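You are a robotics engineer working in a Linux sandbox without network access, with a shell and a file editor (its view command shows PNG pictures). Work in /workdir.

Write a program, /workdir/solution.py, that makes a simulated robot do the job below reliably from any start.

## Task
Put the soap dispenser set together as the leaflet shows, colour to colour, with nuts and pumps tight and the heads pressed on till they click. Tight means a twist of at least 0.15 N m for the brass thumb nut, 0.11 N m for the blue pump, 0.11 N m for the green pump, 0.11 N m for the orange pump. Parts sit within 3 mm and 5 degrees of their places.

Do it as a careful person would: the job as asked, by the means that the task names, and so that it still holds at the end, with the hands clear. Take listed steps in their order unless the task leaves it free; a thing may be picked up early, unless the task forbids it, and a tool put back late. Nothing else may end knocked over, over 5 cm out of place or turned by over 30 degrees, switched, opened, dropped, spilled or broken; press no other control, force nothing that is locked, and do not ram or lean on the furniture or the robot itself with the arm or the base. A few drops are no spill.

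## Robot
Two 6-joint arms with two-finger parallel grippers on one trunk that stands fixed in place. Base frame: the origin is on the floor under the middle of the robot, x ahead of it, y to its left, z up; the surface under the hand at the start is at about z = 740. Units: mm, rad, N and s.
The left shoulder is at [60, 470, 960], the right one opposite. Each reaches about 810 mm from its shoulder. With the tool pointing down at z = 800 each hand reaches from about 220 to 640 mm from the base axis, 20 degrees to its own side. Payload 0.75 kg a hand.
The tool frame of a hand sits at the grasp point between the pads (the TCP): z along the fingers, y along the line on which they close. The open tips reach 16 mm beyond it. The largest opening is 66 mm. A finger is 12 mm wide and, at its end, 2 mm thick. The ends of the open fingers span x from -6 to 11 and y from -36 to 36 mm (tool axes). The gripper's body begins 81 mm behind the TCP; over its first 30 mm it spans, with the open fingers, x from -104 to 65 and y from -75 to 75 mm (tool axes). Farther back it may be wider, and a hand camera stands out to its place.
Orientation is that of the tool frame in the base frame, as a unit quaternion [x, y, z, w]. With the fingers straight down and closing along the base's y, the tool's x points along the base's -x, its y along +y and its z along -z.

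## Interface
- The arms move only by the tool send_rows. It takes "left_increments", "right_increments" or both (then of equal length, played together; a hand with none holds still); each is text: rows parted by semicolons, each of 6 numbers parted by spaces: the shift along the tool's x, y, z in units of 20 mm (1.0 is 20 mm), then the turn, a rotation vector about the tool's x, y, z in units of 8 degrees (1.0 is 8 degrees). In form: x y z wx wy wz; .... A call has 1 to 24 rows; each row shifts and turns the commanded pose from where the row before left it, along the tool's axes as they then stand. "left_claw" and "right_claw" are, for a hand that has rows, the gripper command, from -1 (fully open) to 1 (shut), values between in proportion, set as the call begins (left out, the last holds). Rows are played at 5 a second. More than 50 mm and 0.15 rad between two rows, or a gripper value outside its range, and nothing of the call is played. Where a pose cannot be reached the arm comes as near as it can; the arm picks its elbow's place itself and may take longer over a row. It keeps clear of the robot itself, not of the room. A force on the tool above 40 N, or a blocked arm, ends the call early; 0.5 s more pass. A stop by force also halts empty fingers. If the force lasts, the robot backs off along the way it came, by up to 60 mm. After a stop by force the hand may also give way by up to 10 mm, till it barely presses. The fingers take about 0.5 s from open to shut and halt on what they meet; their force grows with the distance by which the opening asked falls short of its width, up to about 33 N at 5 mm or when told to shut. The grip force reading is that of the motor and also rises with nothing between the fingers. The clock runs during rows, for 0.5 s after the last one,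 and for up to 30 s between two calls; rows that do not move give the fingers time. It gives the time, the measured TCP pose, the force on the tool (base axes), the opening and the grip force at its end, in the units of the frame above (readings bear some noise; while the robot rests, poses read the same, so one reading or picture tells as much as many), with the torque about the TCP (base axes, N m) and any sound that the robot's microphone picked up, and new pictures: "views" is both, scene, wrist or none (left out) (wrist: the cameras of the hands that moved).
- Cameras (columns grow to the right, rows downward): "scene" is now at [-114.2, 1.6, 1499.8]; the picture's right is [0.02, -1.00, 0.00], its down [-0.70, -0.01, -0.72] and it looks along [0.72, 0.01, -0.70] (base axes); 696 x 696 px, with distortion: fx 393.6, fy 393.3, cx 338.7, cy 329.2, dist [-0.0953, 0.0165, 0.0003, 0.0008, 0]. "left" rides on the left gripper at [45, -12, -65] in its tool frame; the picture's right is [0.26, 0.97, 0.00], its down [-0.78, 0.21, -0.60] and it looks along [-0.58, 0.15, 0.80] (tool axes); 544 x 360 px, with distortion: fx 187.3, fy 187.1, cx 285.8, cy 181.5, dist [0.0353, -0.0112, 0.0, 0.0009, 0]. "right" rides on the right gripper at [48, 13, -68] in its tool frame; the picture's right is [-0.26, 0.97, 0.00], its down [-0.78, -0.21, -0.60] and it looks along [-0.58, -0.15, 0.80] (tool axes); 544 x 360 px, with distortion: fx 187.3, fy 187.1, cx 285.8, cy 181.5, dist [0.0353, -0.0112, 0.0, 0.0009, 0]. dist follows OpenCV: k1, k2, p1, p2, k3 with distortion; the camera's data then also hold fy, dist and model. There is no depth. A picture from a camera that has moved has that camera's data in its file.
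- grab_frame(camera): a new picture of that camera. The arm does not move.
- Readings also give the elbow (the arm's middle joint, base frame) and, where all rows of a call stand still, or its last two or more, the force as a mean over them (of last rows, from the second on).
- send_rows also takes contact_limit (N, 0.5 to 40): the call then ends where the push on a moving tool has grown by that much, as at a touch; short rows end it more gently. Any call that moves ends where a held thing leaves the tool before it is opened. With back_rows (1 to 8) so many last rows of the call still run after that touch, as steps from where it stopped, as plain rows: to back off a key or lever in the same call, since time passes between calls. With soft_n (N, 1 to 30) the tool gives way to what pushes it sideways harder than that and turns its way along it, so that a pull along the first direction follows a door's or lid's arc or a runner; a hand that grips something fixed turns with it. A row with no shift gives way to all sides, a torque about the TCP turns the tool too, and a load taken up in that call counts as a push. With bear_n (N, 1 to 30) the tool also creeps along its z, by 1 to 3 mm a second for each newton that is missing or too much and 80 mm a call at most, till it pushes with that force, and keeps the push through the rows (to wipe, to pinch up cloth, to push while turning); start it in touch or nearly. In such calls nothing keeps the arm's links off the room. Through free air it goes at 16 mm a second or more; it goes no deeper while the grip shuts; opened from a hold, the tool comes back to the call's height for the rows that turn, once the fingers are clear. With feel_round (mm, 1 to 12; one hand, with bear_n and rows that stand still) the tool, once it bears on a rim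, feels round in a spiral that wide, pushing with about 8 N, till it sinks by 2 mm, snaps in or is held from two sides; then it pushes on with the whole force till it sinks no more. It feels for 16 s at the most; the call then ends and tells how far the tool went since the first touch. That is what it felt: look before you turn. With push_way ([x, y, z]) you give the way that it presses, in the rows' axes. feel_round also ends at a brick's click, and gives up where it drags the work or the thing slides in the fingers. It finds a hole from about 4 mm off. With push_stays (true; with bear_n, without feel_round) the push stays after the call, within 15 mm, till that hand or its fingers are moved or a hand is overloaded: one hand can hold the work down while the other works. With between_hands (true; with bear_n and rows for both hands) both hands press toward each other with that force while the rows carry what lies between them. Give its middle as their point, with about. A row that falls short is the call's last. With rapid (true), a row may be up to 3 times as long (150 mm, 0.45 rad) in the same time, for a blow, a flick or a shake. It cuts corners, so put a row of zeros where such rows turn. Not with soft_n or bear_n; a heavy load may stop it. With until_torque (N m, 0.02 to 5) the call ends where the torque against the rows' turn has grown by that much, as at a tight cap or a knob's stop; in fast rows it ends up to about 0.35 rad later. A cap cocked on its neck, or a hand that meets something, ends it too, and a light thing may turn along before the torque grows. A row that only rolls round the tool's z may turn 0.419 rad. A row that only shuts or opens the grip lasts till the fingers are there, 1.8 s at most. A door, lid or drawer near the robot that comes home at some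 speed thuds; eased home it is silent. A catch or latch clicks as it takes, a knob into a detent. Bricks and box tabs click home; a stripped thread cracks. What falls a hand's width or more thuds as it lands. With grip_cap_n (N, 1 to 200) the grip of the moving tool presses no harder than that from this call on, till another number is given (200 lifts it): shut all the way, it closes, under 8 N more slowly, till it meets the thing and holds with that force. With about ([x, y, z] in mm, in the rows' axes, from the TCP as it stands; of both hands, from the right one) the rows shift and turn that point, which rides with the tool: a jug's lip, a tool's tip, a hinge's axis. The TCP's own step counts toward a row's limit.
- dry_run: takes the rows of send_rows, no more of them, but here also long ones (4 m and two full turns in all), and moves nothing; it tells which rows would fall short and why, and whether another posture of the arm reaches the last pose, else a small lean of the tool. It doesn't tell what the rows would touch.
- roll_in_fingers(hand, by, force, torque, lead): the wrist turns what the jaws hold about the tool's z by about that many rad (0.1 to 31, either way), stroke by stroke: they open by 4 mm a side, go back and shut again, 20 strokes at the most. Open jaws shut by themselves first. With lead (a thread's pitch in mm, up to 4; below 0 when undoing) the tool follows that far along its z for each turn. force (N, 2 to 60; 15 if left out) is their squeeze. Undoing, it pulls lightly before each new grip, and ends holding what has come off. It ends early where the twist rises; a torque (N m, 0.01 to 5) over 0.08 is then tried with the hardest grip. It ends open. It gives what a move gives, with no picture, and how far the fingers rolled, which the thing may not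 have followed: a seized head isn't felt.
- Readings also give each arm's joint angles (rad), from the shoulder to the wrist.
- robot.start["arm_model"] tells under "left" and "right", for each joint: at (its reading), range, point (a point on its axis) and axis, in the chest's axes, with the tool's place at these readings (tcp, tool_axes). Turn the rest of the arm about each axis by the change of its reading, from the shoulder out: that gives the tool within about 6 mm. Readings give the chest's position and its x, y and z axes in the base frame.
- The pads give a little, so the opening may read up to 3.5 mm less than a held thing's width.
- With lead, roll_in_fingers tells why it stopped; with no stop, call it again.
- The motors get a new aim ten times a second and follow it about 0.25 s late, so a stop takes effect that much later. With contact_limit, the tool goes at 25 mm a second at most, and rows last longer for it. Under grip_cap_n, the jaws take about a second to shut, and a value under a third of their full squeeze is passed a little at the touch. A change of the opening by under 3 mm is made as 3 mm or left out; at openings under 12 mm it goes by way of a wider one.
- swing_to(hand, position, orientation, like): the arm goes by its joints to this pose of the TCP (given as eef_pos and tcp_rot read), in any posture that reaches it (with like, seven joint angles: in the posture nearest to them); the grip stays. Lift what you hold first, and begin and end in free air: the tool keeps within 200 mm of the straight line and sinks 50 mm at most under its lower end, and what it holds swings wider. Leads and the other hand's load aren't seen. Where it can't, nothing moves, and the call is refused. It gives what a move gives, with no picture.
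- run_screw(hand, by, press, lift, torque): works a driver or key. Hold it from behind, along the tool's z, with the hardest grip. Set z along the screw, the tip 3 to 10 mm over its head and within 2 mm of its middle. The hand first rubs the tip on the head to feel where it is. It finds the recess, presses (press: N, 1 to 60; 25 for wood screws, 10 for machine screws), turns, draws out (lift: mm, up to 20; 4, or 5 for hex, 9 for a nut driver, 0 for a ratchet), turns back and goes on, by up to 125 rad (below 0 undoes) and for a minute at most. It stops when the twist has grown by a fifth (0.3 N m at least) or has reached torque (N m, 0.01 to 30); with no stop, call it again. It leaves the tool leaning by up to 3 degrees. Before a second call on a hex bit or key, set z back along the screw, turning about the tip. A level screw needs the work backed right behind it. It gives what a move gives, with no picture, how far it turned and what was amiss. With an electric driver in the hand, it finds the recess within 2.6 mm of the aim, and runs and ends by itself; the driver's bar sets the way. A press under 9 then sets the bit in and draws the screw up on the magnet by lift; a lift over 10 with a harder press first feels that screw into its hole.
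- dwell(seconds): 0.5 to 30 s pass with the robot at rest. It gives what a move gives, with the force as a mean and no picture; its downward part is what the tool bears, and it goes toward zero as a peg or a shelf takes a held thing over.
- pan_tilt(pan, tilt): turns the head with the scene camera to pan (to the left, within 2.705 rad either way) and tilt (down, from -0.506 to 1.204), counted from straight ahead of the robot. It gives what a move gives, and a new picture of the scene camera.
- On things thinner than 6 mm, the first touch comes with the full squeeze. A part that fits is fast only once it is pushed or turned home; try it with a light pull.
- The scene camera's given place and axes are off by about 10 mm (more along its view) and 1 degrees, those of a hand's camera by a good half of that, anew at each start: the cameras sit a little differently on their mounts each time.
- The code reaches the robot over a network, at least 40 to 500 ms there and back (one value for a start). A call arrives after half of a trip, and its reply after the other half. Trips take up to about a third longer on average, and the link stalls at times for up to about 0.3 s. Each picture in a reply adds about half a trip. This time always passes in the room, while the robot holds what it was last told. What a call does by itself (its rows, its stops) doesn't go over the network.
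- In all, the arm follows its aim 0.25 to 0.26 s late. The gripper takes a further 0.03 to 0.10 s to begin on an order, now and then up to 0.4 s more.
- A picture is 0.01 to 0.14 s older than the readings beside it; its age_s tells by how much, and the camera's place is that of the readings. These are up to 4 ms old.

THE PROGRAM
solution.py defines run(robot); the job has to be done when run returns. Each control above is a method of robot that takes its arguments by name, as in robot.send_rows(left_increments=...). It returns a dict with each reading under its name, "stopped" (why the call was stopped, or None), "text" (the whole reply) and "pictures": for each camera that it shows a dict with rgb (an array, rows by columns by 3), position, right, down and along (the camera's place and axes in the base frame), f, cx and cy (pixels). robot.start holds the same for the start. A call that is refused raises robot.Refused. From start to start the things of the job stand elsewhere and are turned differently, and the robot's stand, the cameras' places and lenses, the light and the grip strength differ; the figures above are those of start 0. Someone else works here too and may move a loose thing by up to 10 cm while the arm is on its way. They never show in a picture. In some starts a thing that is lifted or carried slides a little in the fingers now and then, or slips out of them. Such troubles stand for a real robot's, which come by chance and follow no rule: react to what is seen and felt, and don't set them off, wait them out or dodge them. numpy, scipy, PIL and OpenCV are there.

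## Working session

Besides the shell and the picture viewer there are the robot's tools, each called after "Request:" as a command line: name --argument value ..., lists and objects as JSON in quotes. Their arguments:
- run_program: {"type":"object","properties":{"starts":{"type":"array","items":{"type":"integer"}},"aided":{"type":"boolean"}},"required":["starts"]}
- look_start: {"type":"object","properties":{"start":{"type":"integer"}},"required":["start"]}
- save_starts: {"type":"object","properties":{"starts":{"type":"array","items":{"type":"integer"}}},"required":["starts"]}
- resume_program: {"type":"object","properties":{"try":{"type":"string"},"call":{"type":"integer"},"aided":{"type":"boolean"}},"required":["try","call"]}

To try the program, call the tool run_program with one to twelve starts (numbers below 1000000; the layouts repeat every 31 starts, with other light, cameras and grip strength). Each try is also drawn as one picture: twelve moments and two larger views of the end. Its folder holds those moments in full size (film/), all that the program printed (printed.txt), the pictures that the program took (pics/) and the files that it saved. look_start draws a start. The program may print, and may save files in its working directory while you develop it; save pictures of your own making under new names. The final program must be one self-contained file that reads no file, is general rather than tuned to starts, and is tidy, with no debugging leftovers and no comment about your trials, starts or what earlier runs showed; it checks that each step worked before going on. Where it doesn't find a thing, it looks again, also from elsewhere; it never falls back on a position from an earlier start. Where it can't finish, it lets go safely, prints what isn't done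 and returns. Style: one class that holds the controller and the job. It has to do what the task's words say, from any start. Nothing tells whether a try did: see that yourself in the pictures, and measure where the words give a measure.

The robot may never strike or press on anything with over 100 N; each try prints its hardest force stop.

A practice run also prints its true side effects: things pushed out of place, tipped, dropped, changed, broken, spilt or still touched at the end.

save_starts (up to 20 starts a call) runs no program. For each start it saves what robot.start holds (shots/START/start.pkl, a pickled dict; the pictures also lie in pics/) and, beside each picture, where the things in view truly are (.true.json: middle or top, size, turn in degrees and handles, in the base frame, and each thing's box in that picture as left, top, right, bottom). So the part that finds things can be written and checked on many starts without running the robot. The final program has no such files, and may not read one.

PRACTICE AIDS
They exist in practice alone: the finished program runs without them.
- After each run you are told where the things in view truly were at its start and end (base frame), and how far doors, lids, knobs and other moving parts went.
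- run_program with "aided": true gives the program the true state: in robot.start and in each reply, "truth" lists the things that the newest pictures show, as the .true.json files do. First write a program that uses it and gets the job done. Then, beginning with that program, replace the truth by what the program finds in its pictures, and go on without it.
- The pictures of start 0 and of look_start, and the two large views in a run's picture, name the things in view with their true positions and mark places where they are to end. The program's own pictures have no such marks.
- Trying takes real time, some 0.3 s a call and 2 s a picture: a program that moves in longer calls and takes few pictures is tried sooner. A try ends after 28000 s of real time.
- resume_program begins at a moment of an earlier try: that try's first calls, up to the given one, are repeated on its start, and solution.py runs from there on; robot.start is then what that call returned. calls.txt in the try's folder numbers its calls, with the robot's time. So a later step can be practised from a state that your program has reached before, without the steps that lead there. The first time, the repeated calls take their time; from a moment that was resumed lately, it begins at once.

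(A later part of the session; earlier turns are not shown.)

```bash
cd /workdir && cat src/c_vision.py src/c_wsearch.py
```

```text
# ----------------------------------------------------------------- pictures

CHROMA = {"blue": (-0.75, -0.25, 1.0), "green": (-1.2, 1.6, -0.55), "orange": (1.0, -0.6, -0.4),
          "brass": (0.4, 0.6, -1.0), "wood": (1.0, 0.0, -1.0), "white": (0.33, 0.33, 0.33),
          "metal": (0.33, 0.33, 0.33), "dark": (-0.33, -0.33, -0.33)}
HUES = {"blue": (200, 240, 0.45), "green": (105, 165, 0.33), "orange": (8, 29, 0.62),
        "brass": (36, 56, 0.55), "wood": (22, 42, 0.25)}
WORKSPACE = ((480, 30), (290, 660))


def new_view(picture, T, near=True):
    """A picture with its lens and pose; colours are scaled so that the table is grey 128."""
    rgb = picture["rgb"].astype(np.float32)
    pixels = rgb[::3, ::3].reshape(-1, 3)
    light = pixels.mean(1)
    pixels = pixels[light > 0.7 * np.percentile(light, 85)]
    return Record(rgb=rgb * (128 / np.median(pixels, 0)), T=T, lens=np.array(picture["dist"], float),
                  K=np.array([[picture["f"], 0, picture["cx"]], [0, picture["fy"], picture["cy"]], [0, 0, 1]]),
                  hidden=np.zeros(rgb.shape[:2], np.uint8), layers={}, near=near)


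def camera_pose(view, offset, mount):
    return forward(view.hand, view.joints + offset) @ mount


def layer(view, colour):
    """A picture that is high inside things of a colour."""
    if colour not in view.layers:
        view.layers[colour] = view.rgb @ np.array(CHROMA[colour], np.float32)
    return view.layers[colour]


def colour_mask(view, colour):
    if ("mask", colour) not in view.layers:
        if "hsv" not in view.layers:
            view.layers["hsv"] = cv2.cvtColor(cv2.GaussianBlur(view.rgb, (0, 0), 0.6), cv2.COLOR_RGB2HSV)
        hue, saturation, value = cv2.split(view.layers["hsv"])
        low, high, vivid = HUES[colour]
        view.layers["mask", colour] = ((hue > low) & (hue < high) & (saturation > vivid)
                                       & (saturation * value > 20)).astype(np.uint8)
    return view.layers["mask", colour]


def project(view, points, T=None):
    """Pixels of points that are given in the frame T (the base frame if left out)."""
    seen = apply(inverse(view.T) if T is None else inverse(view.T) @ T, points)
    return to_pixels(view, seen)


def to_pixels(view, seen):
    depth = np.maximum(seen[..., 2], 1e-2)
    x, y = seen[..., 0] / depth, seen[..., 1] / depth
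    k1, k2, p1, p2 = view.lens[:4]
    r = np.minimum(x * x + y * y, 3.6)
    gain = 1 + k1 * r + k2 * r * r + p1 * 2 * np.clip(y, -2, 2) + p2 * 2 * np.clip(x, -2, 2)
    return np.stack([view.K[0, 0] * (x * gain + p2 * r) + view.K[0, 2],
                     view.K[1, 1] * (y * gain + p1 * r) + view.K[1, 2]], -1).clip(-9000, 9000)


def on_level(view, pixel, height):
    """Where the ray through a pixel meets a level plane; None if it looks above it."""
    x, y = cv2.undistortPoints(np.array([[pixel]], float), view.K, view.lens)[0, 0]
    ray = view.T[:3, :3] @ [x, y, 1]
    scale = (height - view.T[2, 3]) / ray[2]
    return view.T[:3, 3] + scale * ray if scale > 0 else None


def sample(image, pixels, order=1):
    return map_coordinates(image, [pixels[..., 1], pixels[..., 0]], order=order, mode="nearest")


def in_sight(view, pixels, border=3):
    height, width = view.hidden.shape
    return ((pixels > border).all(-1) & (pixels < [width - 1 - border, height - 1 - border]).all(-1)
            & (sample(view.hidden, pixels, 0) == 0))


def paint(image, view, pieces, T, value=1, origin=(0, 0)):
    """Fills the outlines of pieces into an image whose corner lies at a pixel of the view."""
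    relative = inverse(view.T) @ T
    for piece in pieces:
        points = piece.corners
        if piece.radius > 25:
            points = np.vstack([points, along_edges(piece.start, piece.end, 4.0)[0]])
        seen = apply(relative, points)
        seen = seen[seen[:, 2] > 3]
        if len(seen) > 2:
            outline = cv2.convexHull(((to_pixels(view, seen) - origin) * 16).astype(np.int32))
            cv2.fillConvexPoly(image, outline, value, shift=4)
    return image


def unobstructed(view, points, blockers, margin=1.0):
    """Which points of the base frame the camera sees past these things."""
    free = np.ones(len(points), bool)
    for thing in blockers:
        back = inverse(thing.T)
        eye, local = apply(back, view.T[:3, 3]), apply(back, points)
        for piece in thing.shape.pieces:
            free &= ~pierces(piece, eye, local, 0.995, margin)
    return free


def outline(view, shape, T, blockers=(), spacing=2.5):
    """The visible outline of a shape: points in its frame, their outward normals in the picture, colours."""
    eye = apply(inverse(T), view.T[:3, 3])
    found = [(np.zeros((0, 3)),) * 3 + (np.zeros(0, object),)]
    for piece in shape.pieces:
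        rim = (piece.near[:, :3] @ eye + piece.near[:, 3] > 0) != (piece.far[:, :3] @ eye + piece.far[:, 3] > 0)
        if piece.colour is None or not rim.any():
            continue
        step = spacing * max(np.linalg.norm(piece.centre - eye), 60) / view.K[0, 0]
        points, edge = along_edges(piece.start[rim], piece.end[rim], step)
        across = unit(np.cross((piece.end - piece.start)[rim][edge], points - eye))
        across *= np.sign((across * (points - piece.centre)).sum(1))[:, None]
        keep = distance_to(shape.blank, points) > 0 if shape.blank else np.ones(len(points), bool)
        for other in shape.pieces:
            if other is not piece:
                alike = other.colour == piece.colour
                keep &= ~pierces(other, eye, points, *((9.0, -0.05) if alike else (0.998, 0.3)))
        found.append((points[keep], (piece.end - piece.start)[rim][edge][keep], across[keep],
                      np.full(keep.sum(), piece.colour, object)))
    for x, y, z, radius in shape.holes:
        if unit(eye - (x, y, z))[2] * (1 if z else -1) < 0.2:
            continue
        across = ring(1, 1, 0, sides=int(8 + 1.5 * radius))
        found.append(((x, y, z) + radius * across, np.cross(UP, across), across, np.full(len(across), "metal", object)))
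    points, tangents, across, colours = (np.concatenate(part) for part in zip(*found))
    pixels = project(view, points, T)
    normals = unit((project(view, points + 0.2 * unit(tangents), T) - pixels) @ [[0, 1], [-1, 0]])
    normals *= np.sign((normals * (project(view, points + 0.2 * across, T) - pixels)).sum(1))[:, None]
    keep = in_sight(view, pixels) & (apply(inverse(view.T) @ T, points)[:, 2] > 10)
    keep[keep] = unobstructed(view, apply(T, points[keep]), blockers)
    return points[keep], pixels[keep], normals[keep], colours[keep]


def match_edges(view, shape, T, reach, blockers=()):
    """Pairs the outline with the nearest fitting edges of the picture, up to reach pixels away."""
    points, pixels, normals, colours = outline(view, shape, T, blockers)
    steps = np.arange(-reach - 1.5, reach + 1.6, 0.5)
    lines = pixels[:, None] + steps[:, None] * normals[:, None]
    sideways = (normals @ [[0, 1], [-1, 0]])[:, None]
    fall = np.zeros((len(points), len(steps) - 4))
    for colour in set(colours):
        mine = colours == colour
        profile = sum(sample(layer(view, colour), lines[mine] + k * sideways[mine]) for k in (-0.8, 0, 0.8)) / 3
        drop = profile[:, :-4] - profile[:, 4:]
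        if colour == "dark":
            drop *= profile[:, :-4] > -75
        fall[mine] = np.abs(drop) if colour == "metal" else drop
    steps = steps[2:-2]
    peak = (fall[:, 1:-1] >= fall[:, :-2]) & (fall[:, 1:-1] > fall[:, 2:])
    best = 1 + np.argmax(peak * fall[:, 1:-1] * (1 - 0.6 * (steps[1:-1] / (reach + 0.5)) ** 2), 1)
    row = np.arange(len(best))
    before, top, after = fall[row, best - 1], fall[row, best], fall[row, best + 1]
    offset = steps[best] + 0.25 * np.clip((before - after) / (before - 2 * top + after - 1e-9), -1, 1)
    edges = pixels + offset[:, None] * normals
    weight = np.clip((top - 5) / 15, 0, 1) * peak[row, best - 1] * in_sight(view, edges)
    return Record(view=view, points=points, normals=normals, edges=edges, weight=weight,
                  offset=offset, colours=colours)


def edge_gaps(match, relative, swell=0.0):
    """Weighted pixel gaps between matched edges and the outline at a pose in the camera's frame."""
    pixels = to_pixels(match.view, apply(relative, match.points))
    return match.weight * (((pixels - match.edges) * match.normals).sum(1) + swell)


def robust_fit(gaps, guess, mean, spread, tolerance, rounds=3):
    """Gauss-Newton on pixel gaps with a prior; outliers count less."""
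    x = np.array(guess, float)
    for _ in range(rounds):
        r = gaps(x)
        J = np.stack([(gaps(x + 1e-3 * step) - r) / 1e-3 for step in np.diag(spread)], 1)
        w = 1.5 / (1 + (r / tolerance) ** 2) ** 2 / max(tolerance, 0.8) ** 2
        normal = J.T @ (J * w[:, None]) + np.eye(len(x))
        x -= spread * np.linalg.solve(normal, J.T @ (w * r) + (x - mean) / spread)
    return x


def fit_shape(views, shape, place, spread, reaches=(6, 4, 3, 2), blockers=(), swell=(0.0, 0.8)):
    """Fits the pose place(x) of a shape to pictures; x is near zero, within about its spread.

    Blur and shading move all edges in or out a little. That swell, given as mean and spread in pixels,
    is fitted too, so that it isn't taken for a change of distance.
    """
    spread = np.r_[spread, swell[1]]
    x = mean = np.r_[np.zeros(len(spread) - 1), swell[0]]
    for reach in reaches:
        matches = [match_edges(view, shape, place(x[:-1]), reach, blockers) for view in views]
        backs = [inverse(view.T) for view in views]

        def gaps(values):
            T = place(values[:-1])
            return np.concatenate([edge_gaps(m, back @ T, values[-1]) for m, back in zip(matches, backs)])

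        x = robust_fit(gaps, x, mean, spread, 0.35 * reach + 0.3)
    hits = np.concatenate([m.weight * (np.abs(m.offset - np.clip(x[-1], -0.7, 0.7)) < 1.2) for m in matches])
    expected = max(len(hits) + 10, (shape.high - shape.low).max() / 4)
    return Record(T=place(x[:-1]), x=x[:-1], swell=x[-1], share=hits.sum() / expected)


def match_fingers(views, mount):
    """The open fingers' edges in a blend of views, in which all that lies behind them is blurred away."""
    blend = Record(**vars(views[0]))
    blend.rgb = np.sort([view.rgb for view in views], 0)[2 * len(views) // 3]
    blend.hidden, blend.layers, blend.T = np.zeros_like(blend.hidden), {}, mount
    paint(blend.hidden, blend, [box((-17, 18), (side * 34, side * 58), (-32, -15), None) for side in (1, -1)], np.eye(4))
    fit = fit_shape([blend], finger_ends(OPEN), lambda x: pose(None, x), (5, 5, 5), (24, 12, 6, 3, 2))
    return match_edges(blend, finger_ends(OPEN), fit.T, 2)


def level_grid(centre, reach, height, cell):
    """Points of a level plane around a centre, as rows along x and columns along y."""
    xs, ys = (middle + np.arange(-half, half + 1, cell) for middle, half in zip(centre, reach))
    return np.stack(np.broadcast_arrays(xs[:, None], ys, height), -1)


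def from_above(view, image, grid):
    """An image of a view as it lies on a level grid, and how well the camera sees each point."""
    seen = apply(inverse(view.T), grid)
    pixels = to_pixels(view, seen).astype(np.float32)
    free = cv2.remap(1 - view.hidden, pixels, None, cv2.INTER_NEAREST) * (seen[..., 2] > 20)
    sharpness = np.clip(2.5 - np.linalg.norm(seen, axis=-1) / view.K[0, 0] / 2.0, 0, 1) if view.near else 1.0
    return cv2.remap(image, pixels, None, cv2.INTER_LINEAR), cv2.erode(free, None) * np.float32(sharpness)


def peaks(score, count, apart):
    """Rows and columns of the highest places of a map."""
    score = score.copy()
    for _ in range(count):
        row, column = np.unravel_index(score.argmax(), score.shape)
        yield row, column
        score[max(row - apart, 0):row + apart + 1, max(column - apart, 0):column + apart + 1] = -np.inf


def plate_guesses(views, shape, height, centre, reach, count=4, cell=4.0):
    """Likely poses of a long flat thing, from the edges that the views show at the levels of its plates."""
    plates = [piece for piece in shape.pieces if piece.half[0] > 15 and piece.half[1] > 50]
    maps = []
    for plate in plates:
        grid = level_grid(centre, np.add(reach, 170), height + plate.centre[2] + plate.half[2], cell)
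        total, seen = 0, 0.7
        for view in views:
            image, weight = from_above(view, cv2.GaussianBlur(layer(view, "white"), (0, 0), 0.8), grid)
            slope = (cv2.Sobel(image, -1, 0, 1) + 1j * cv2.Sobel(image, -1, 1, 0)) / 8
            total, seen = total + weight * slope ** 2 / (np.abs(slope) ** 2 + 9), seen + weight
        maps.append(total / seen)
    headings = np.radians(np.arange(-90, 90, 2.5))
    u, v = np.mgrid[-168:169:cell, -168:169:cell]
    scores = np.zeros((len(headings),) + grid.shape[:2], np.float32)
    for score, angle in zip(scores, headings):
        x, y = np.abs(u * np.cos(angle) + v * np.sin(angle)), np.abs(v * np.cos(angle) - u * np.sin(angle))
        for plate, edges in zip(plates, maps):
            sides = np.exp(-((x - plate.half[0]) / cell) ** 2) * (y < plate.half[1])
            ends = np.exp(-((y - plate.half[1]) / cell) ** 2) * (x < plate.half[0])
            score += cv2.filter2D((edges * np.exp(-2j * angle)).real.astype(np.float32), -1,
                                  (sides - 2 * ends).astype(np.float32), borderType=cv2.BORDER_CONSTANT)
    best = np.where((np.abs(grid[..., :2] - centre) <= reach).all(-1), scores.max(0), -1e6)
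    return [pose(rot_z(headings[scores[:, i, j].argmax()]), (*grid[i, j, :2], height))
            for i, j in peaks(best, count, 3)]


def best_views(views, point, count):
    """The nearest views that show a point."""
    showing = [view for view in views if apply(inverse(view.T), point)[2] > 10
               and in_sight(view, project(view, point[None]), 8)[0]]
    return sorted(showing, key=lambda view: np.linalg.norm(view.T[:3, 3] - point))[:count]


def fit_level(views, shape, T, spread=(8, 8, 0.3, 0.06), **options):
    """Fits the place and heading of a thing that stands level."""
    return fit_shape(views, shape, lambda x: nudged(T, np.r_[x[:3], 0, 0, x[3]]), spread, **options)


def find_plate(views, shape, height, centre, reach, blockers=()):
    fits = []
    for T in plate_guesses(views, shape, height, centre, reach):
        chosen = best_views(views, apply(T, shape.pieces[0].centre), 6) or views[:1]
        fits.append(fit_level(chosen, shape, T, blockers=blockers))
    return max(fits, key=lambda fit: fit.share)


def find_leaflet(views, stand):
    """The leaflet leans behind the stand; where it isn't seen, that space is kept clear all the same."""
    usual = stand @ pose(None, (170, 0, 0))
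    views = sorted(views, key=lambda view: -len(outline(view, LEAFLET, usual)[0]))[:8:2]
    reaches = (12, 7, 4, 2) if views[0].near else (6, 4, 2)
    best = max((fit_level(views, LEAFLET, stand @ pose(None, (x, y, 0)), (20, 20, 0.3, 0.1), reaches=reaches)
                for x in range(115, 270, 25) for y in range(-140, 141, 28)), key=lambda fit: fit.share)
    return best.T if best.share > 0.4 else usual


def ground(things, point):
    """The height of the table, or of a low plate on it, under a point."""
    tops = [TABLE]
    for thing in things:
        local = apply(inverse(thing.T), point)
        tops += [thing.T[2, 3] + piece.centre[2] + piece.half[2] for piece in thing.shape.pieces
                 if piece.half[:2].min() > 15 and piece.centre[2] < 20 and thing.shape.kind not in RESTING
                 and (np.abs(local - piece.centre)[:2] < piece.half[:2]).all() and piece.half[2] < 20]
    return max(tops)


def unexplained(view, colour, things):
    """The pixels of a colour that no known thing accounts for, and the pixels that can't tell."""
    known, screened = np.zeros_like(view.hidden), np.zeros_like(view.hidden)
    for thing in things:
        if thing.shape.colour == colour or thing.shape.kind == "stand":
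            paint(known, view, thing.shape.coloured, thing.T)
        elif thing.shape.high[2] > 100 and thing.shape is not LEAFLET:
            paint(screened, view, [piece for piece in thing.shape.pieces if piece.centre[2] > 20], thing.T)
    known = cv2.dilate(known, np.ones((5, 5), np.uint8)) | view.hidden
    mask = colour_mask(view, colour) & (1 - known)
    return mask, known | (screened & (1 - mask))


def colour_spots(views, masks, height, centre, reach, count):
    """Places on a level plane that show a colour in most of the views."""
    grid = level_grid(centre, reach, height, 3.0)
    total, seen = 0, 0.6
    for view, (mask, known) in zip(views, masks):
        image, weight = from_above(view, np.dstack([mask, 1 - known]).astype(np.float32), grid)
        total, seen = total + weight * image[..., 0], seen + weight * image[..., 1]
    score = cv2.GaussianBlur(total / seen, (0, 0), 2.0)
    return [grid[i, j] for i, j in peaks(score, count, 8) if score[i, j] > max(0.06, 0.2 * score.max())]


def overlap(view, mask, known, shape, T):
    """How well a pose's coloured outline covers the pixels near it, and the shift that would centre it on them."""
    middle = apply(T, shape.middle)
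    scale = view.K[0, 0] / apply(inverse(view.T), middle)[2]
    pixel, half = project(view, middle), int(scale * (shape.coloured[0].radius + 22)) + 3
    corner = np.maximum(pixel.astype(int) - half, 0)
    window = np.s_[corner[1]:int(pixel[1]) + half, corner[0]:int(pixel[0]) + half]
    seen, free = mask[window], 1 - known[window]
    drawn = paint(np.zeros_like(seen), view, shape.coloured, T, origin=corner)
    if not seen.any() or not (drawn & free).any():
        return 0.0, np.zeros(3)
    shift = np.mean(np.nonzero(seen), 1) - np.mean(np.nonzero(drawn & free), 1)
    shift = np.clip(shift, -7 * scale, 7 * scale)
    drawn = np.roll(drawn, shift.round().astype(int), (0, 1)) & free
    moved = on_level(view, pixel + shift[::-1], middle[2])
    return (drawn & seen).sum() / (drawn | seen).sum(), np.zeros(3) if moved is None else moved - middle


def tube_contrast(views, poses):
    """For each pose of a pump, how much brighter the views are along its tube than beside it."""
    line = np.array([(0, y, z) for y in (0, 6, -6) for z in range(-95, -20, 5)])
    points = np.array([apply(T, line) for T in poses])
    ridges = []
    for view in views:
        pixels = project(view, points)
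        tube, left, right = np.split(sample(layer(view, "white"), pixels), 3, 1)
        ridges.append(np.clip((tube - np.maximum(left, right)) / 20, 0, 1) * in_sight(view, pixels[:, :tube.shape[1]]))
    return np.mean(ridges, (0, 2))


def fit_part(views, shape, T, spread=None, **options):
    """Fits the whole pose of a part, turning it about its middle; without a spread it rests on something."""
    spread = spread or ((4, 4, 3, 0.06, 0.06, 0.2) if shape.kind == "pump" else (4, 4, 0.8, 0.008, 0.008, 0.2))
    middle = pose(None, shape.middle)
    return fit_shape(views, shape, lambda x: nudged(T @ middle, x) @ inverse(middle), spread, **options)


def fit_grip(view, shape, tool, grip, swell, blockers):
    """Fits a held part near the grip that it had; the fit says if it has turned or slid since."""
    def fit_from(guess, loose):
        start = inverse(pose(None, PAD)) @ grip
        fit = fit_shape([view], shape, lambda x: tool @ pose(None, PAD) @ to_pose(x + guess) @ start,
                        loose * np.array([1, 1, 1, 0.02, 0.03, 0.02]), (12, 8, 5, 3, 2)[loose == 1:], blockers, swell)
        fit.slid = loose > 1
        return fit

    fits = [fit_from(np.zeros(6), 1)]
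    if np.linalg.norm(fits[0].x[:3]) > 2.5 or np.linalg.norm(fits[0].x[3:]) > 0.07:
        fits = [fit_from(np.zeros(6), 4)]
    if fits[0].share < 0.55:
        fits += [fit_from(size * way, 4) for way in np.diag([5, 0, 5, 0.2, 0, 0.2]) if way.any() for size in (1, -1, 2, -2)]
        fits += [fit_from(turn * np.eye(6)[4], 4) for turn in np.arange(-0.6, 0.61, 0.075)]
    return max(fits, key=lambda fit: fit.share + 0.1 * (fit is fits[0]))


def part_guesses(views, masks, shape, rest, spot, floor):
    """The headings that best explain the colour at a spot, for a part that rests in a given way."""
    upright = abs(rest[2, 2]) > 0.99
    span = {"nut": 1, "bottle": 180}.get(shape.kind, 360) if upright else 360
    poses = [pose(rot_z(turn)) @ rest for turn in np.radians(np.arange(0, span, 4 if shape.kind == "pump" else 20))]
    poses = [shifted(T, np.r_[(spot - apply(T, shape.middle))[:2], floor]) for T in poses]
    bonus = tube_contrast(views, poses) if shape.kind == "pump" else np.zeros(len(poses))
    guesses = []
    for k in np.argsort(-bonus)[:18]:
        covers, shifts = zip(*(overlap(view, *mask, shape, poses[k]) for view, mask in zip(views, masks)))
        guesses.append((np.mean(covers) + bonus[k], shifted(poses[k], np.average(shifts, 0, np.add(covers, 0.01)))))
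    guesses.sort(key=lambda guess: -guess[0])
    rivals = [guess for guess in guesses if np.linalg.norm(to_vector(inverse(guess[1]) @ guesses[0][1])[3:]) > 0.5]
    return [T for score, T in guesses[:1] + rivals[:1] if score > max(0.15, guesses[0][0] - 0.1)]


def views_of_spot(views, masks, spot, things, count=5):
    """The nearest views that show colour at a spot, with their masks; those with a clear sight come first."""
    around = spot + ring(4, 4, 0, sides=6)
    ranks = {}
    for k, view in enumerate(views):
        pixels = project(view, around)
        if (spot - view.T[:3, 3]) @ view.T[:3, 2] > 10 and (in_sight(view, pixels) * sample(masks[k][0], pixels, 0)).any():
            wide = spot + ring(18, 18, 0, sides=6)
            clear = (in_sight(view, project(view, wide)) & unobstructed(view, wide, things)).mean()
            ranks[k] = np.linalg.norm(view.T[:3, 3] - spot) * (2 - clear)
    chosen = [k for k in sorted(ranks, key=ranks.get)[:count] if ranks[k] < 2.5 * min(ranks.values())]
    return [views[k] for k in chosen], [masks[k] for k in chosen]


def find_part(views, shape, things, centre, reach):
    """The best fit of a part that is none of the known things, scored from 0 to 1; None if no colour shows."""
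    masks = [unexplained(view, shape.colour, things) for view in views]
    heights = (TABLE + 70, TABLE + 25) if shape.kind == "bottle" else (TABLE + 15,)
    fits = []
    for spot in [spot for height in heights for spot in colour_spots(views, masks, height, centre, reach, 4)]:
        near, near_masks = views_of_spot(views, masks, spot, things)
        for way, rest in enumerate(RESTING[shape.kind] if near else ()):
            for T in part_guesses(near, near_masks, shape, rest, spot, ground(things, spot)):
                fit = fit_part(near, shape, T, reaches=(5, 3, 2), blockers=things)
                if shape.kind == "bottle" and fit.share > 0.25:
                    fit = max(fit, fit_part(near, shape, fit.T, reaches=(14, 10, 7, 5, 3, 2), blockers=things),
                              key=lambda fit: fit.share)
                fit.cover = np.mean([overlap(view, *mask, shape, fit.T)[0] for view, mask in zip(near, near_masks)])
                fit.score = fit.share * np.sqrt(fit.cover) * (0.85 if way else 1.0)
                fits.append(fit)
    return max(fits, key=lambda fit: fit.score, default=None)
```

```bash
cd /workdir && cat src/d_plan.py
```

```text
# ----------------------------------------------------------------- planning

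ROBOT_FRONT, ROBOT_DECK = 165.0, 850.0
PARKED = np.array([-0.2, -0.25, 1.6, 0.0, 1.4, 0.0])
STANDOFF, SLACK = 45.0, 12.0
DETOUR, ONWARD_UNKNOWN = 3.0, 25.0
SYMMETRY = {"bottle": 180, "bar": 180, "nut": 10, "pump": 10, "head": 360, "holder": 180, "stand": 180}
LIFT = {"bottle": 45.0, "bar": 45.0, "nut": 30.0, "pump": 115.0, "head": 30.0}
TURNED_WIDTH = {"nut": 24, "pump": 30, "head": 26}
SWEEP = np.array([1.1, 1.0, 0.8, 0.6, 0.7, 0.3])


def clearance(balls, poses, things, floor=TABLE, ample=30.0):
    """For each pose, how far balls that ride on it stay from the table, the robot's deck and the things."""
    points = balls[:, :3] @ poses[:, :3, :3].transpose(0, 2, 1) + poses[:, None, :3, 3]
    radii = balls[:, 3]
    deck = np.maximum(points[..., 0] - ROBOT_FRONT, points[..., 2] - ROBOT_DECK) + 10
    free = np.minimum((np.minimum(points[..., 2] - floor, deck) - radii).min(1), ample)
    low, high = points.min(1) - radii.max() - ample, points.max(1) + radii.max() + ample
    for thing in things:
        corners = apply(thing.T, thing.shape.corners)
        near = np.flatnonzero((low < corners.max(0)).all(1) & (high > corners.min(0)).all(1) & (free > -4))
        local = apply(inverse(thing.T), points[near])
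        outside = np.maximum(thing.shape.low - local, local - thing.shape.high).max(2)
        row, ball = np.nonzero(outside - radii < free[near, None])
        if len(row):
            gaps = np.min([distance_to(piece, local[row, ball]) for piece in thing.shape.pieces], 0)
            np.minimum.at(free, near[row], gaps - radii[ball])
    return free


def grasp(spot, azimuth, tilt, roll, depth=0.0, side=0.0):
    """The tool's pose in a part's frame, from angles in degrees; the pads meet at the spot."""
    axes = rot_z(np.radians(azimuth)) @ rot_x(np.radians(side)) @ tool_axes(0, *np.radians([tilt, roll]))
    return pose(axes, np.array(spot, float) - axes @ (PAD - [0, 0, depth]))


def carried(shape, grip):
    """The balls of a held part in the tool frame."""
    balls = part_balls(shape)
    return np.c_[apply(grip, balls[:, :3]), balls[:, 3]]


def awkwardness(q):
    """A cost of postures near full stretch, a straight wrist or a joint's end; infinite where out of reach."""
    margin = np.minimum(q - JOINT_LOW, JOINT_HIGH - q)[..., 3:].min(-1)
    cost = (8 * np.maximum(1.0 - q[..., 2], 0) + 8 * np.maximum(0.35 - np.abs(q[..., 4]), 0)
            + 15 * np.maximum(0.2 - margin, 0) + 0.6 * (q[..., 4] < 0) + 0.1 * np.abs(q[..., 3]) + 0.05 * np.abs(q[..., 5]))
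    return np.nan_to_num(cost, nan=np.inf)


def rate(hand, poses, balls, things, floor=TABLE, least=1.5, near=None):
    """The best posture for each tool pose, and a cost that is infinite where it is out of reach or not free."""
    options = postures(hand, poses)
    costs = awkwardness(options)
    if near is not None:
        costs += 0.3 * np.nan_to_num(np.abs(options - near)[..., 3:].sum(-1))
    row, flip = np.arange(len(poses)), costs.argmin(1)
    cost = costs[row, flip]
    able = np.flatnonzero(np.isfinite(cost))
    for some in np.split(able, np.arange(500, len(able), 500)) if len(able) and things is not None else ():
        room = clearance(balls, poses[some], things, floor)
        cost[some] += np.where(room < least, np.inf, 15 / np.maximum(room + 1, 1))
    return options[row, flip], cost


def raised(hand, q, rise):
    """A posture like q with the tool higher up, and nearer to the shoulder if it has to be."""
    T = forward(hand, q)
    inward = unit((SHOULDER[hand] - T[:3, 3]) * [1, 1, 0])
    for share in (0, 0.3, 0.7):
        path = joint_path(hand, straight(T, shifted(T, rise * (UP + share * inward)), 25), q)
        if path and path[-1][2] > min(q[2], 0.6):
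            return path[-1]
    return np.maximum(q - [0, rise / 450, 0, 0, 0, 0], JOINT_LOW)


def route(hand, start, goal, balls, things, floor=TABLE):
    """Postures to swing through from one to another, no higher than need be; None if there is no free way."""
    def room(stops):
        steps = [np.linspace(a, b, int(np.abs((b - a) * SWEEP).max() / 0.04) + 2) for a, b in zip(stops, stops[1:])]
        return clearance(balls, np.array([forward(hand, q) for q in np.vstack(steps)]), things, floor).min()

    needs = [min(room([q, q]) - 2, 20) for q in (start, goal)]
    if room([start, goal]) >= min(needs) and (min(needs) >= 16 or np.abs(goal - start).max() < 0.3):
        return [goal]
    ends = [[], []]
    for rise in (30, 60, 100, 150, 210, 280):
        for side, q in enumerate((start, goal)):
            high = raised(hand, q, rise)
            if room([q, high]) >= needs[side]:
                ends[side].append(high)
        for way in ([*ends[0][-1:], goal], [*ends[1][-1:], goal], [*ends[0][-1:], *ends[1][-1:], goal]):
            high = ([start] * (len(way) < 3) + way)[:2 + (len(way) < 3)]
            if len(way) > 1 and room([start] + way) >= min(needs) and room(high) >= 16:
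                return way
    return None


def way_out(hand, q, balls, things, ways):
    """Of ways, each a list of shifts from the tool's pose at q, the one with most room; None if none is free."""
    T = forward(hand, q)
    least = min(clearance(balls, T[None], things)[0] - 1.0, 1.0)
    best, most = None, -np.inf
    for rank, shifts in enumerate(ways):
        stops = [T] + [shifted(T, shift) for shift in shifts]
        poses = [step for a, b in zip(stops, stops[1:]) for step in straight(a, b, 7)]
        path = joint_path(hand, poses, q)
        room = clearance(balls, np.array(poses), things)
        if path and room.min() >= least and room[-1] > 6:
            worth = np.minimum(room, 6).mean() + np.minimum(room, 1).min() + 0.3 * min(room[-1], 18) - 0.1 * rank
            if worth > most:
                best, most = Record(stops=stops[1:], q=path[-1]), worth
    return best


def ways_back(T):
    """Ways for an empty hand to come to a grasp or to leave it."""
    back = -STANDOFF * T[:3, 2]
    return [[back, back + 25 * UP], [back], [back, 2 * back], [back, back + 60 * UP], [back, 3 * back],
            [back, back + 110 * UP], [back / 2, back / 2 + 60 * UP]]


def ways_up(T):
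    """Ways to take a part from where it lies."""
    level = [np.array([np.cos(a), np.sin(a), 0]) for a in np.arange(0, 6.2, np.pi / 4)]
    return ([[50 * UP], [130 * UP], [15 * UP, 15 * UP - 70 * T[:3, 2]], [4 * UP, 4 * UP - 110 * T[:3, 2]]]
            + [[6 * UP, 6 * UP + far * way, 50 * UP + far * way] for far in (25, 70) for way in level])


def aimed_at(target, distance, azimuths, tilts, rolls):
    """Tool poses that point at a target, from angles in degrees."""
    axes = [tool_axes(*np.radians([a, t, r])) for a in azimuths for t in tilts for r in rolls]
    return np.array([pose(R, target - distance * R[:, 2]) for R in axes])


def grasp_rows(kind):
    """The grasps of a kind of thing. Those that can't fit a part serve to fetch it out of a tight place."""
    def family(spot, width, cost, tilts, azimuths=(0,), skews=(0,), sides=(0,), depths=(0,), fits=-1, wider=0):
        return [Record(pose=grasp(spot, azimuth, tilt, roll + skew, depth, side), width=width, fits=tilt <= fits,
                       opening=width + SLACK + wider + abs(skew) // 4,
                       cost=cost + abs(skew) / 12 + abs(side) / 8 - depth / 3)
                for azimuth in azimuths for tilt in tilts for roll in (0, 180)
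                for skew in skews for side in sides for depth in depths]

    def either_way(*azimuths):
        return sorted({(sign * azimuth + half) % 360 for azimuth in azimuths for sign in (1, -1) for half in (0, 180)})

    if kind == "holder":
        return [row for y in (103, -103) for z in (45, 60) for row in family((-8, y, z), 4, 0, range(35, 86, 5), wider=6)]
    if kind == "stand":
        return family((0, POSTS[0], 80), 13, 0, range(40, 81, 10), range(0, 360, 15), wider=6)
    if kind == "bottle":
        return family((0, 0, 109), 22, 0, range(0, 121, 10), range(0, 180, 10), fits=90)
    if kind == "bar":
        return [row for y in (0, -15, 15) for tilt in range(0, 46, 3)
                for row in family((0, y, 3), 42, abs(y) / 5 + tilt / 40, [tilt], [90], depths=(0, -5.5), fits=90)]
    if kind == "nut":
        return (family((0, 0, 12), 24, 0, range(0, 181, 5), fits=90)
                + family((0, 0, 12), 24, 1, range(20, 56, 5), skews=(-36, -24, -12, 12, 24, 36), depths=(-3,)))
    if kind == "pump":
        across = range(35, 146, 10)
        return (family((0, 0, 9), 30, 0, range(30, 151, 6), fits=90) + family((0, 0, -10), 12, 1.5, across)
                + family((0, 0, 9), 30, 1.5, across, skews=(-28, -14, 14, 28)) + family((0, 0, 35), 8, 5, across)
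                + [row for z in (-38, -60, -86) for row in family((0, 0, z), 4, 2 - z / 25, across, skews=range(-40, 41, 20))])
    cap, spout, steep = (0, 0, 17), (25, 0, 18.2), [*range(0, 56, 10), *range(130, 181, 10)]
    return ([row for skew in (0, 10, 20)
             for row in family(cap, 26, skew / 20, range(0, 181, 10), either_way(skew), depths=(0, -3.5), fits=90)]
            + family(cap, 26, 1, steep, either_way(0, 15, 30), sides=(-24, -12, 12, 24), depths=(-1.5,), wider=2)
            + family(cap, 26, 3, steep, either_way(33, 46), depths=(0, -3.5), wider=12)
            + family((11.2, 0, 18), 48, 5, steep, either_way(90, 75), depths=(-2,))
            + family(spout, 10, 4, steep, either_way(0, 15, 30), depths=(-3,), wider=2)
            + family((0, 0, 5), 16, 0, range(110, 181, 10), either_way(60, 75, 90))
            + family((23, 0, 18.2), 6, -9, [0], range(-30, 211, 15), sides=[90], fits=90))


def table_of(kind, rows):
    """Grasps as arrays, each in all the turns that leave the thing the same."""
    spins = np.array([pose(rot_z(np.radians(turn))) for turn in range(0, 360, SYMMETRY[kind])])
    poses, widths, openings, costs, fits = (np.array([vars(row)[key] for row in rows])
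                                            for key in ("pose", "width", "opening", "cost", "fits"))
    sight = np.degrees(np.arccos(np.clip(-poses[:, 2, :3] @ unit(PAD - [48, 0, -68]), -1, 1)))
    fitting = np.where(fits, 0.08 * np.maximum(40 - sight, 0) + 0.1 * np.maximum(sight - 75, 0), np.inf)
    return Record(poses=spins[None] @ poses[:, None], widths=widths, openings=openings, costs=costs, fitting=fitting)


@lru_cache(maxsize=None)
def grasp_table(kind):
    """The grasps of a kind of thing that the open hand can take up."""
    aloft = Record(shape=next(shape for shape in SHAPES.values() if shape.kind == kind), T=pose(None, (2000, 0, 2000)))

    def room(row, gap, *backs):
        poses = np.array([aloft.T @ row.pose @ pose(None, -back * UP) for back in backs])
        return clearance(hand_balls(gap), poses, [aloft]).min()

    return table_of(kind, [row for row in grasp_rows(kind) if room(row, row.opening, 0, 10, 25) > 1.5
                           and (row.opening > row.width + SLACK or room(row, row.width, 0) > 1.5 * row.fits - 2.5)])


def hold_costs(hand, table, T, things, lift=12.0, extra=0.0, near=None):
    """Cost and posture of each grasp of a thing at a pose, with room to draw back and lift. Without things, by reach."""
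    tools = T @ table.poses
    cost, q = np.full(tools.shape[:2], np.inf), np.zeros(tools.shape[:2] + (6,))
    corners = np.array([(x, y, z, 1) for x, side, z in ((-110, 18, -98), (62, 20, -74), (0, 70, -80)) for y in (side, -side)])
    able = ((tools[..., 2, :] @ corners.T).min(-1) > TABLE + 8) & np.isfinite(table.costs + extra)[:, None]
    for opening in np.unique(table.openings[able.any(1)]):
        some = able & (table.openings == opening)[:, None]
        q[some], cost[some] = rate(hand, tools[some], hand_balls(opening), things, near=near)
        for away in () if things is None else (tools @ pose(None, -25 * UP), pose(None, lift * UP) @ tools):
            some &= np.isfinite(cost)
            if some.any():
                cost[some] = 0.75 * cost[some] + 0.25 * rate(hand, away[some], hand_balls(opening), things, least=0.5)[1]
    row, spin = np.arange(len(cost)), cost.argmin(1)
    return cost[row, spin] + extra, q[row, spin]


def pick_cost(shape, T, things):
    table = grasp_table(shape.kind)
    return min(hold_costs(hand, table, T, things, extra=table.costs)[0].min() for hand in HANDS)


def fitting_costs(shape, goals, things):
    """For each hand and grasp, the cost of fitting a part at the best of its goals, given as (cost, pose)."""
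    table = grasp_table(shape.kind)
    return {hand: table.costs + np.min([cost + hold_costs(hand, table, T, things, LIFT[shape.kind], table.fitting)[0]
                                        for cost, T in goals], 0) for hand in HANDS}


def free_places(shape, T, things, area):
    """Poses in which a part that is at T could be laid down among the things, each with a cost."""
    spots = level_grid(*WORKSPACE, TABLE, 35).reshape(-1, 3)
    spots = spots[(spots[:, :2] @ area[:, :2].T + area[:, 2]).max(1) < 0]
    rests = RESTING[shape.kind][:1]
    if shape.kind in ("nut", "head") and lean(T) > 45:
        rests = rests + RESTING[shape.kind][-2 if shape.kind == "head" else -1:]
    places = []
    for rest in rests:
        span = SYMMETRY[shape.kind] if rest[2, 2] > 0.99 else 360
        poses = np.array([pose(rot_z(turn), spot) @ rest for spot in spots for turn in np.radians(np.arange(0, span, 45))])
        room = clearance(part_balls(shape), poses, things, floor=0, ample=60)
        best = np.argsort(-room + 0.06 * np.abs(poses[:, 1, 3]))[:400]
        places += [((60 - room[k]) / 30, poses[k]) for k in best if room[k] > 14]
    return places


def stopovers(shape, places, holds, fittings, things):
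    """Of places to lay a part down, some that one of the holds can reach, with the cost of fitting it from there."""
    table = grasp_table(shape.kind)

    def onward(place, among):
        return min(ONWARD_UNKNOWN, *(hold_costs(hand, table, place, among, extra=fittings[hand])[0].min() for hand in HANDS))

    rough = []
    for cost, place in places:
        there = min(hold_costs(hand, grasps, place, None, extra=extra)[0].min() for hand, grasps, extra in holds)
        if np.isfinite(there):
            rough.append((cost + there + onward(place, None), cost, place))
    rough.sort(key=lambda entry: entry[0])
    return [(cost + onward(place, things), place) for _, cost, place in rough[:12] + rough[12:120:6]]


def moves_of(hand, table, costs, q, T):
    return [Record(cost=costs[k], hand=hand, q=q[k], T=T, width=table.widths[k], opening=table.openings[k],
                   fits=np.isfinite(table.fitting[k])) for k in np.flatnonzero(np.isfinite(costs))]


def pick_moves(shape, T, goals, things, later, area):
    """Ways to take a part toward its goals. With later things given, it is only to be set aside for that time."""
    table = grasp_table(shape.kind)
    picks = {hand: hold_costs(hand, table, T, things) for hand in HANDS}
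    fittings = fitting_costs(shape, goals, later or things)
    moves = [move for hand, (costs, q) in picks.items() if not later
             for move in moves_of(hand, table, costs + fittings[hand], q, T)]
    holds = []
    for hand, (costs, _) in picks.items():
        costs = costs + table.costs
        if np.isfinite(costs).any():
            holds.append((hand, table, np.where(costs < np.sort(costs)[:120][-1] + 1e-6, costs, np.inf)))
    if holds and shape is not BAR and not any(move.cost < DETOUR + 3 for move in moves):
        stops = stopovers(shape, free_places(shape, T, things + (later or []), area), holds, fittings, later or things)
        for hand, _, extra in holds if stops else ():
            costs = np.min([cost + hold_costs(hand, table, place, things, 40, extra)[0] for cost, place in stops], 0)
            moves += moves_of(hand, table, DETOUR + costs, picks[hand][1], T)
    return moves


def put_moves(hand, hold, goals, things, lift, extra=0.0):
    """Ways to bring a part that is in a hold to one of its goals."""
    moves = []
    for cost, T in goals:
        costs, q = hold_costs(hand, hold, T, things, lift, cost + extra)
        moves += moves_of(hand, hold, costs, q, forward(hand, q[0]) @ inverse(hold.poses[0, 0]))
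    return moves


def turn_moves(shape, T, angles, things):
    """Ways to turn an upright part in one stroke, by as much as can be of one of some angles."""
    table = grasp_table(shape.kind)
    rows = np.flatnonzero(np.isfinite(table.fitting) & (table.widths == TURNED_WIDTH[shape.kind]))
    rows, spins = (index.ravel() for index in np.meshgrid(rows, np.arange(0, table.poses.shape[1], 2)))
    grasps = table.poses[rows, spins]
    slant = table.costs[rows] + 1.5 / np.maximum(-grasps[:, 2, 2], 0.01) ** 2
    moves = []
    for hand, angle in ((hand, angle) for hand in HANDS for angle in angles):
        turns = np.linspace(0, angle, int(abs(angle) / 0.17) + 2)
        tools = T @ np.array([pose(rot_z(turn)) for turn in turns])[:, None] @ grasps
        q = postures(hand, tools.reshape(-1, 4, 4)).reshape(len(turns), -1, 2, 6)
        costs = awkwardness(q)
        steps = np.cumprod((costs < 5) & (np.abs(np.diff(q, axis=0, prepend=q[:1])).max(-1) < 0.45), 0).sum(0)
        worst = np.take_along_axis(np.maximum.accumulate(costs), np.maximum(steps - 1, 0)[None], 0)[0]
        rough = slant[:, None] + 0.6 * worst + 2.5 * np.abs(angle - turns[steps - 1]) / max(abs(angles[0]) / 4, 0.6)
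        rough[steps < 2] = np.inf
        for k, flip in zip(*np.unravel_index(np.argsort(rough, None)[:60], rough.shape)):
            room = clearance(hand_balls(table.openings[rows[k]]), tools[:steps[k, flip], k], things) if steps[k, flip] else []
            free = int(np.cumprod(np.array(room) > 2).sum())
            if free > 1:
                short = abs(turns[steps[k, flip] - 1] - turns[free - 1]) / max(abs(angles[0]) / 4, 0.6)
                moves.append(Record(cost=rough[k, flip] + 2.5 * short + 10 / room[:free].min(), hand=hand, T=T,
                                    q=q[0, k, flip], width=table.widths[rows[k]], opening=table.openings[rows[k]],
                                    fits=True, angle=turns[free - 1]))
    return moves


def first_free(moves, shape, things, lifted=True):
    """The first of the moves whose grasp can be got at and, if it is to be lifted, left again with the thing."""
    for move in moves[:150]:
        tool = forward(move.hand, move.q)
        move.grasp = inverse(move.T) @ tool
        move.entry = way_out(move.hand, move.q, hand_balls(move.opening), things + [Record(shape=shape, T=move.T)],
                             ways_back(tool))
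        if move.entry and lifted:
            laden = np.vstack([hand_balls(move.width), carried(shape, inverse(move.grasp))])
            move.lift = way_out(move.hand, move.q, laden, things, ways_up(tool))
        if move.entry and (not lifted or move.lift):
            return move
    return None


def sweeps_clear(fixture, goal, things):
    """Whether a fixture that is dragged to a goal keeps off the things that don't ride on it."""
    away = pose(None, (1000, 0, 0))
    backs = np.array([away @ inverse(T) for T in [fixture.T] + straight(fixture.T, goal, 12)])
    for thing in things:
        if not rides_on(fixture, thing):
            room = clearance(part_balls(thing.shape), backs @ thing.T, [Record(shape=fixture.shape, T=away)], floor=-99)
            if room.min() < min(room[0] - 1, 4):
                return False
    return True


def rides_on(fixture, thing):
    return ground([fixture], apply(thing.T, thing.shape.middle)) > TABLE


def drag_goals(fixture, far, turns, things, area):
    """Poses, so far away and turned by so many degrees, to which a fixture can be dragged past the things."""
    goals = [shifted(turned_about(fixture.T, fixture.T[:3, 3], np.radians(turn)), way)
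             for way in (ring(far, far, 0, sides=12) if far else [0]) for turn in turns]
    return [goal for goal in goals if (area[:, :2] @ goal[:2, 3] + area[:, 2]).max() < 70 and sweeps_clear(fixture, goal, things)]


def drag_moves(fixture, goal, things):
    """Grasps with which an arm can drag a fixture to a goal."""
    table = grasp_table(fixture.shape.kind)
    moves = []
    for hand in HANDS:
        costs, q = hold_costs(hand, table, fixture.T, things)
        for move in sorted(moves_of(hand, table, costs, q, fixture.T), key=lambda move: move.cost)[:25]:
            hold = inverse(fixture.T) @ forward(hand, move.q)
            poses = [T @ hold for T in straight(fixture.T, goal, 12)]
            path = joint_path(hand, poses, move.q)
            room = clearance(hand_balls(move.opening), np.array(poses), things).min()
            if path and room > 4:
                move.cost += awkwardness(np.array(path)).max() + 15 / room
                moves.append(move)
    return moves
```

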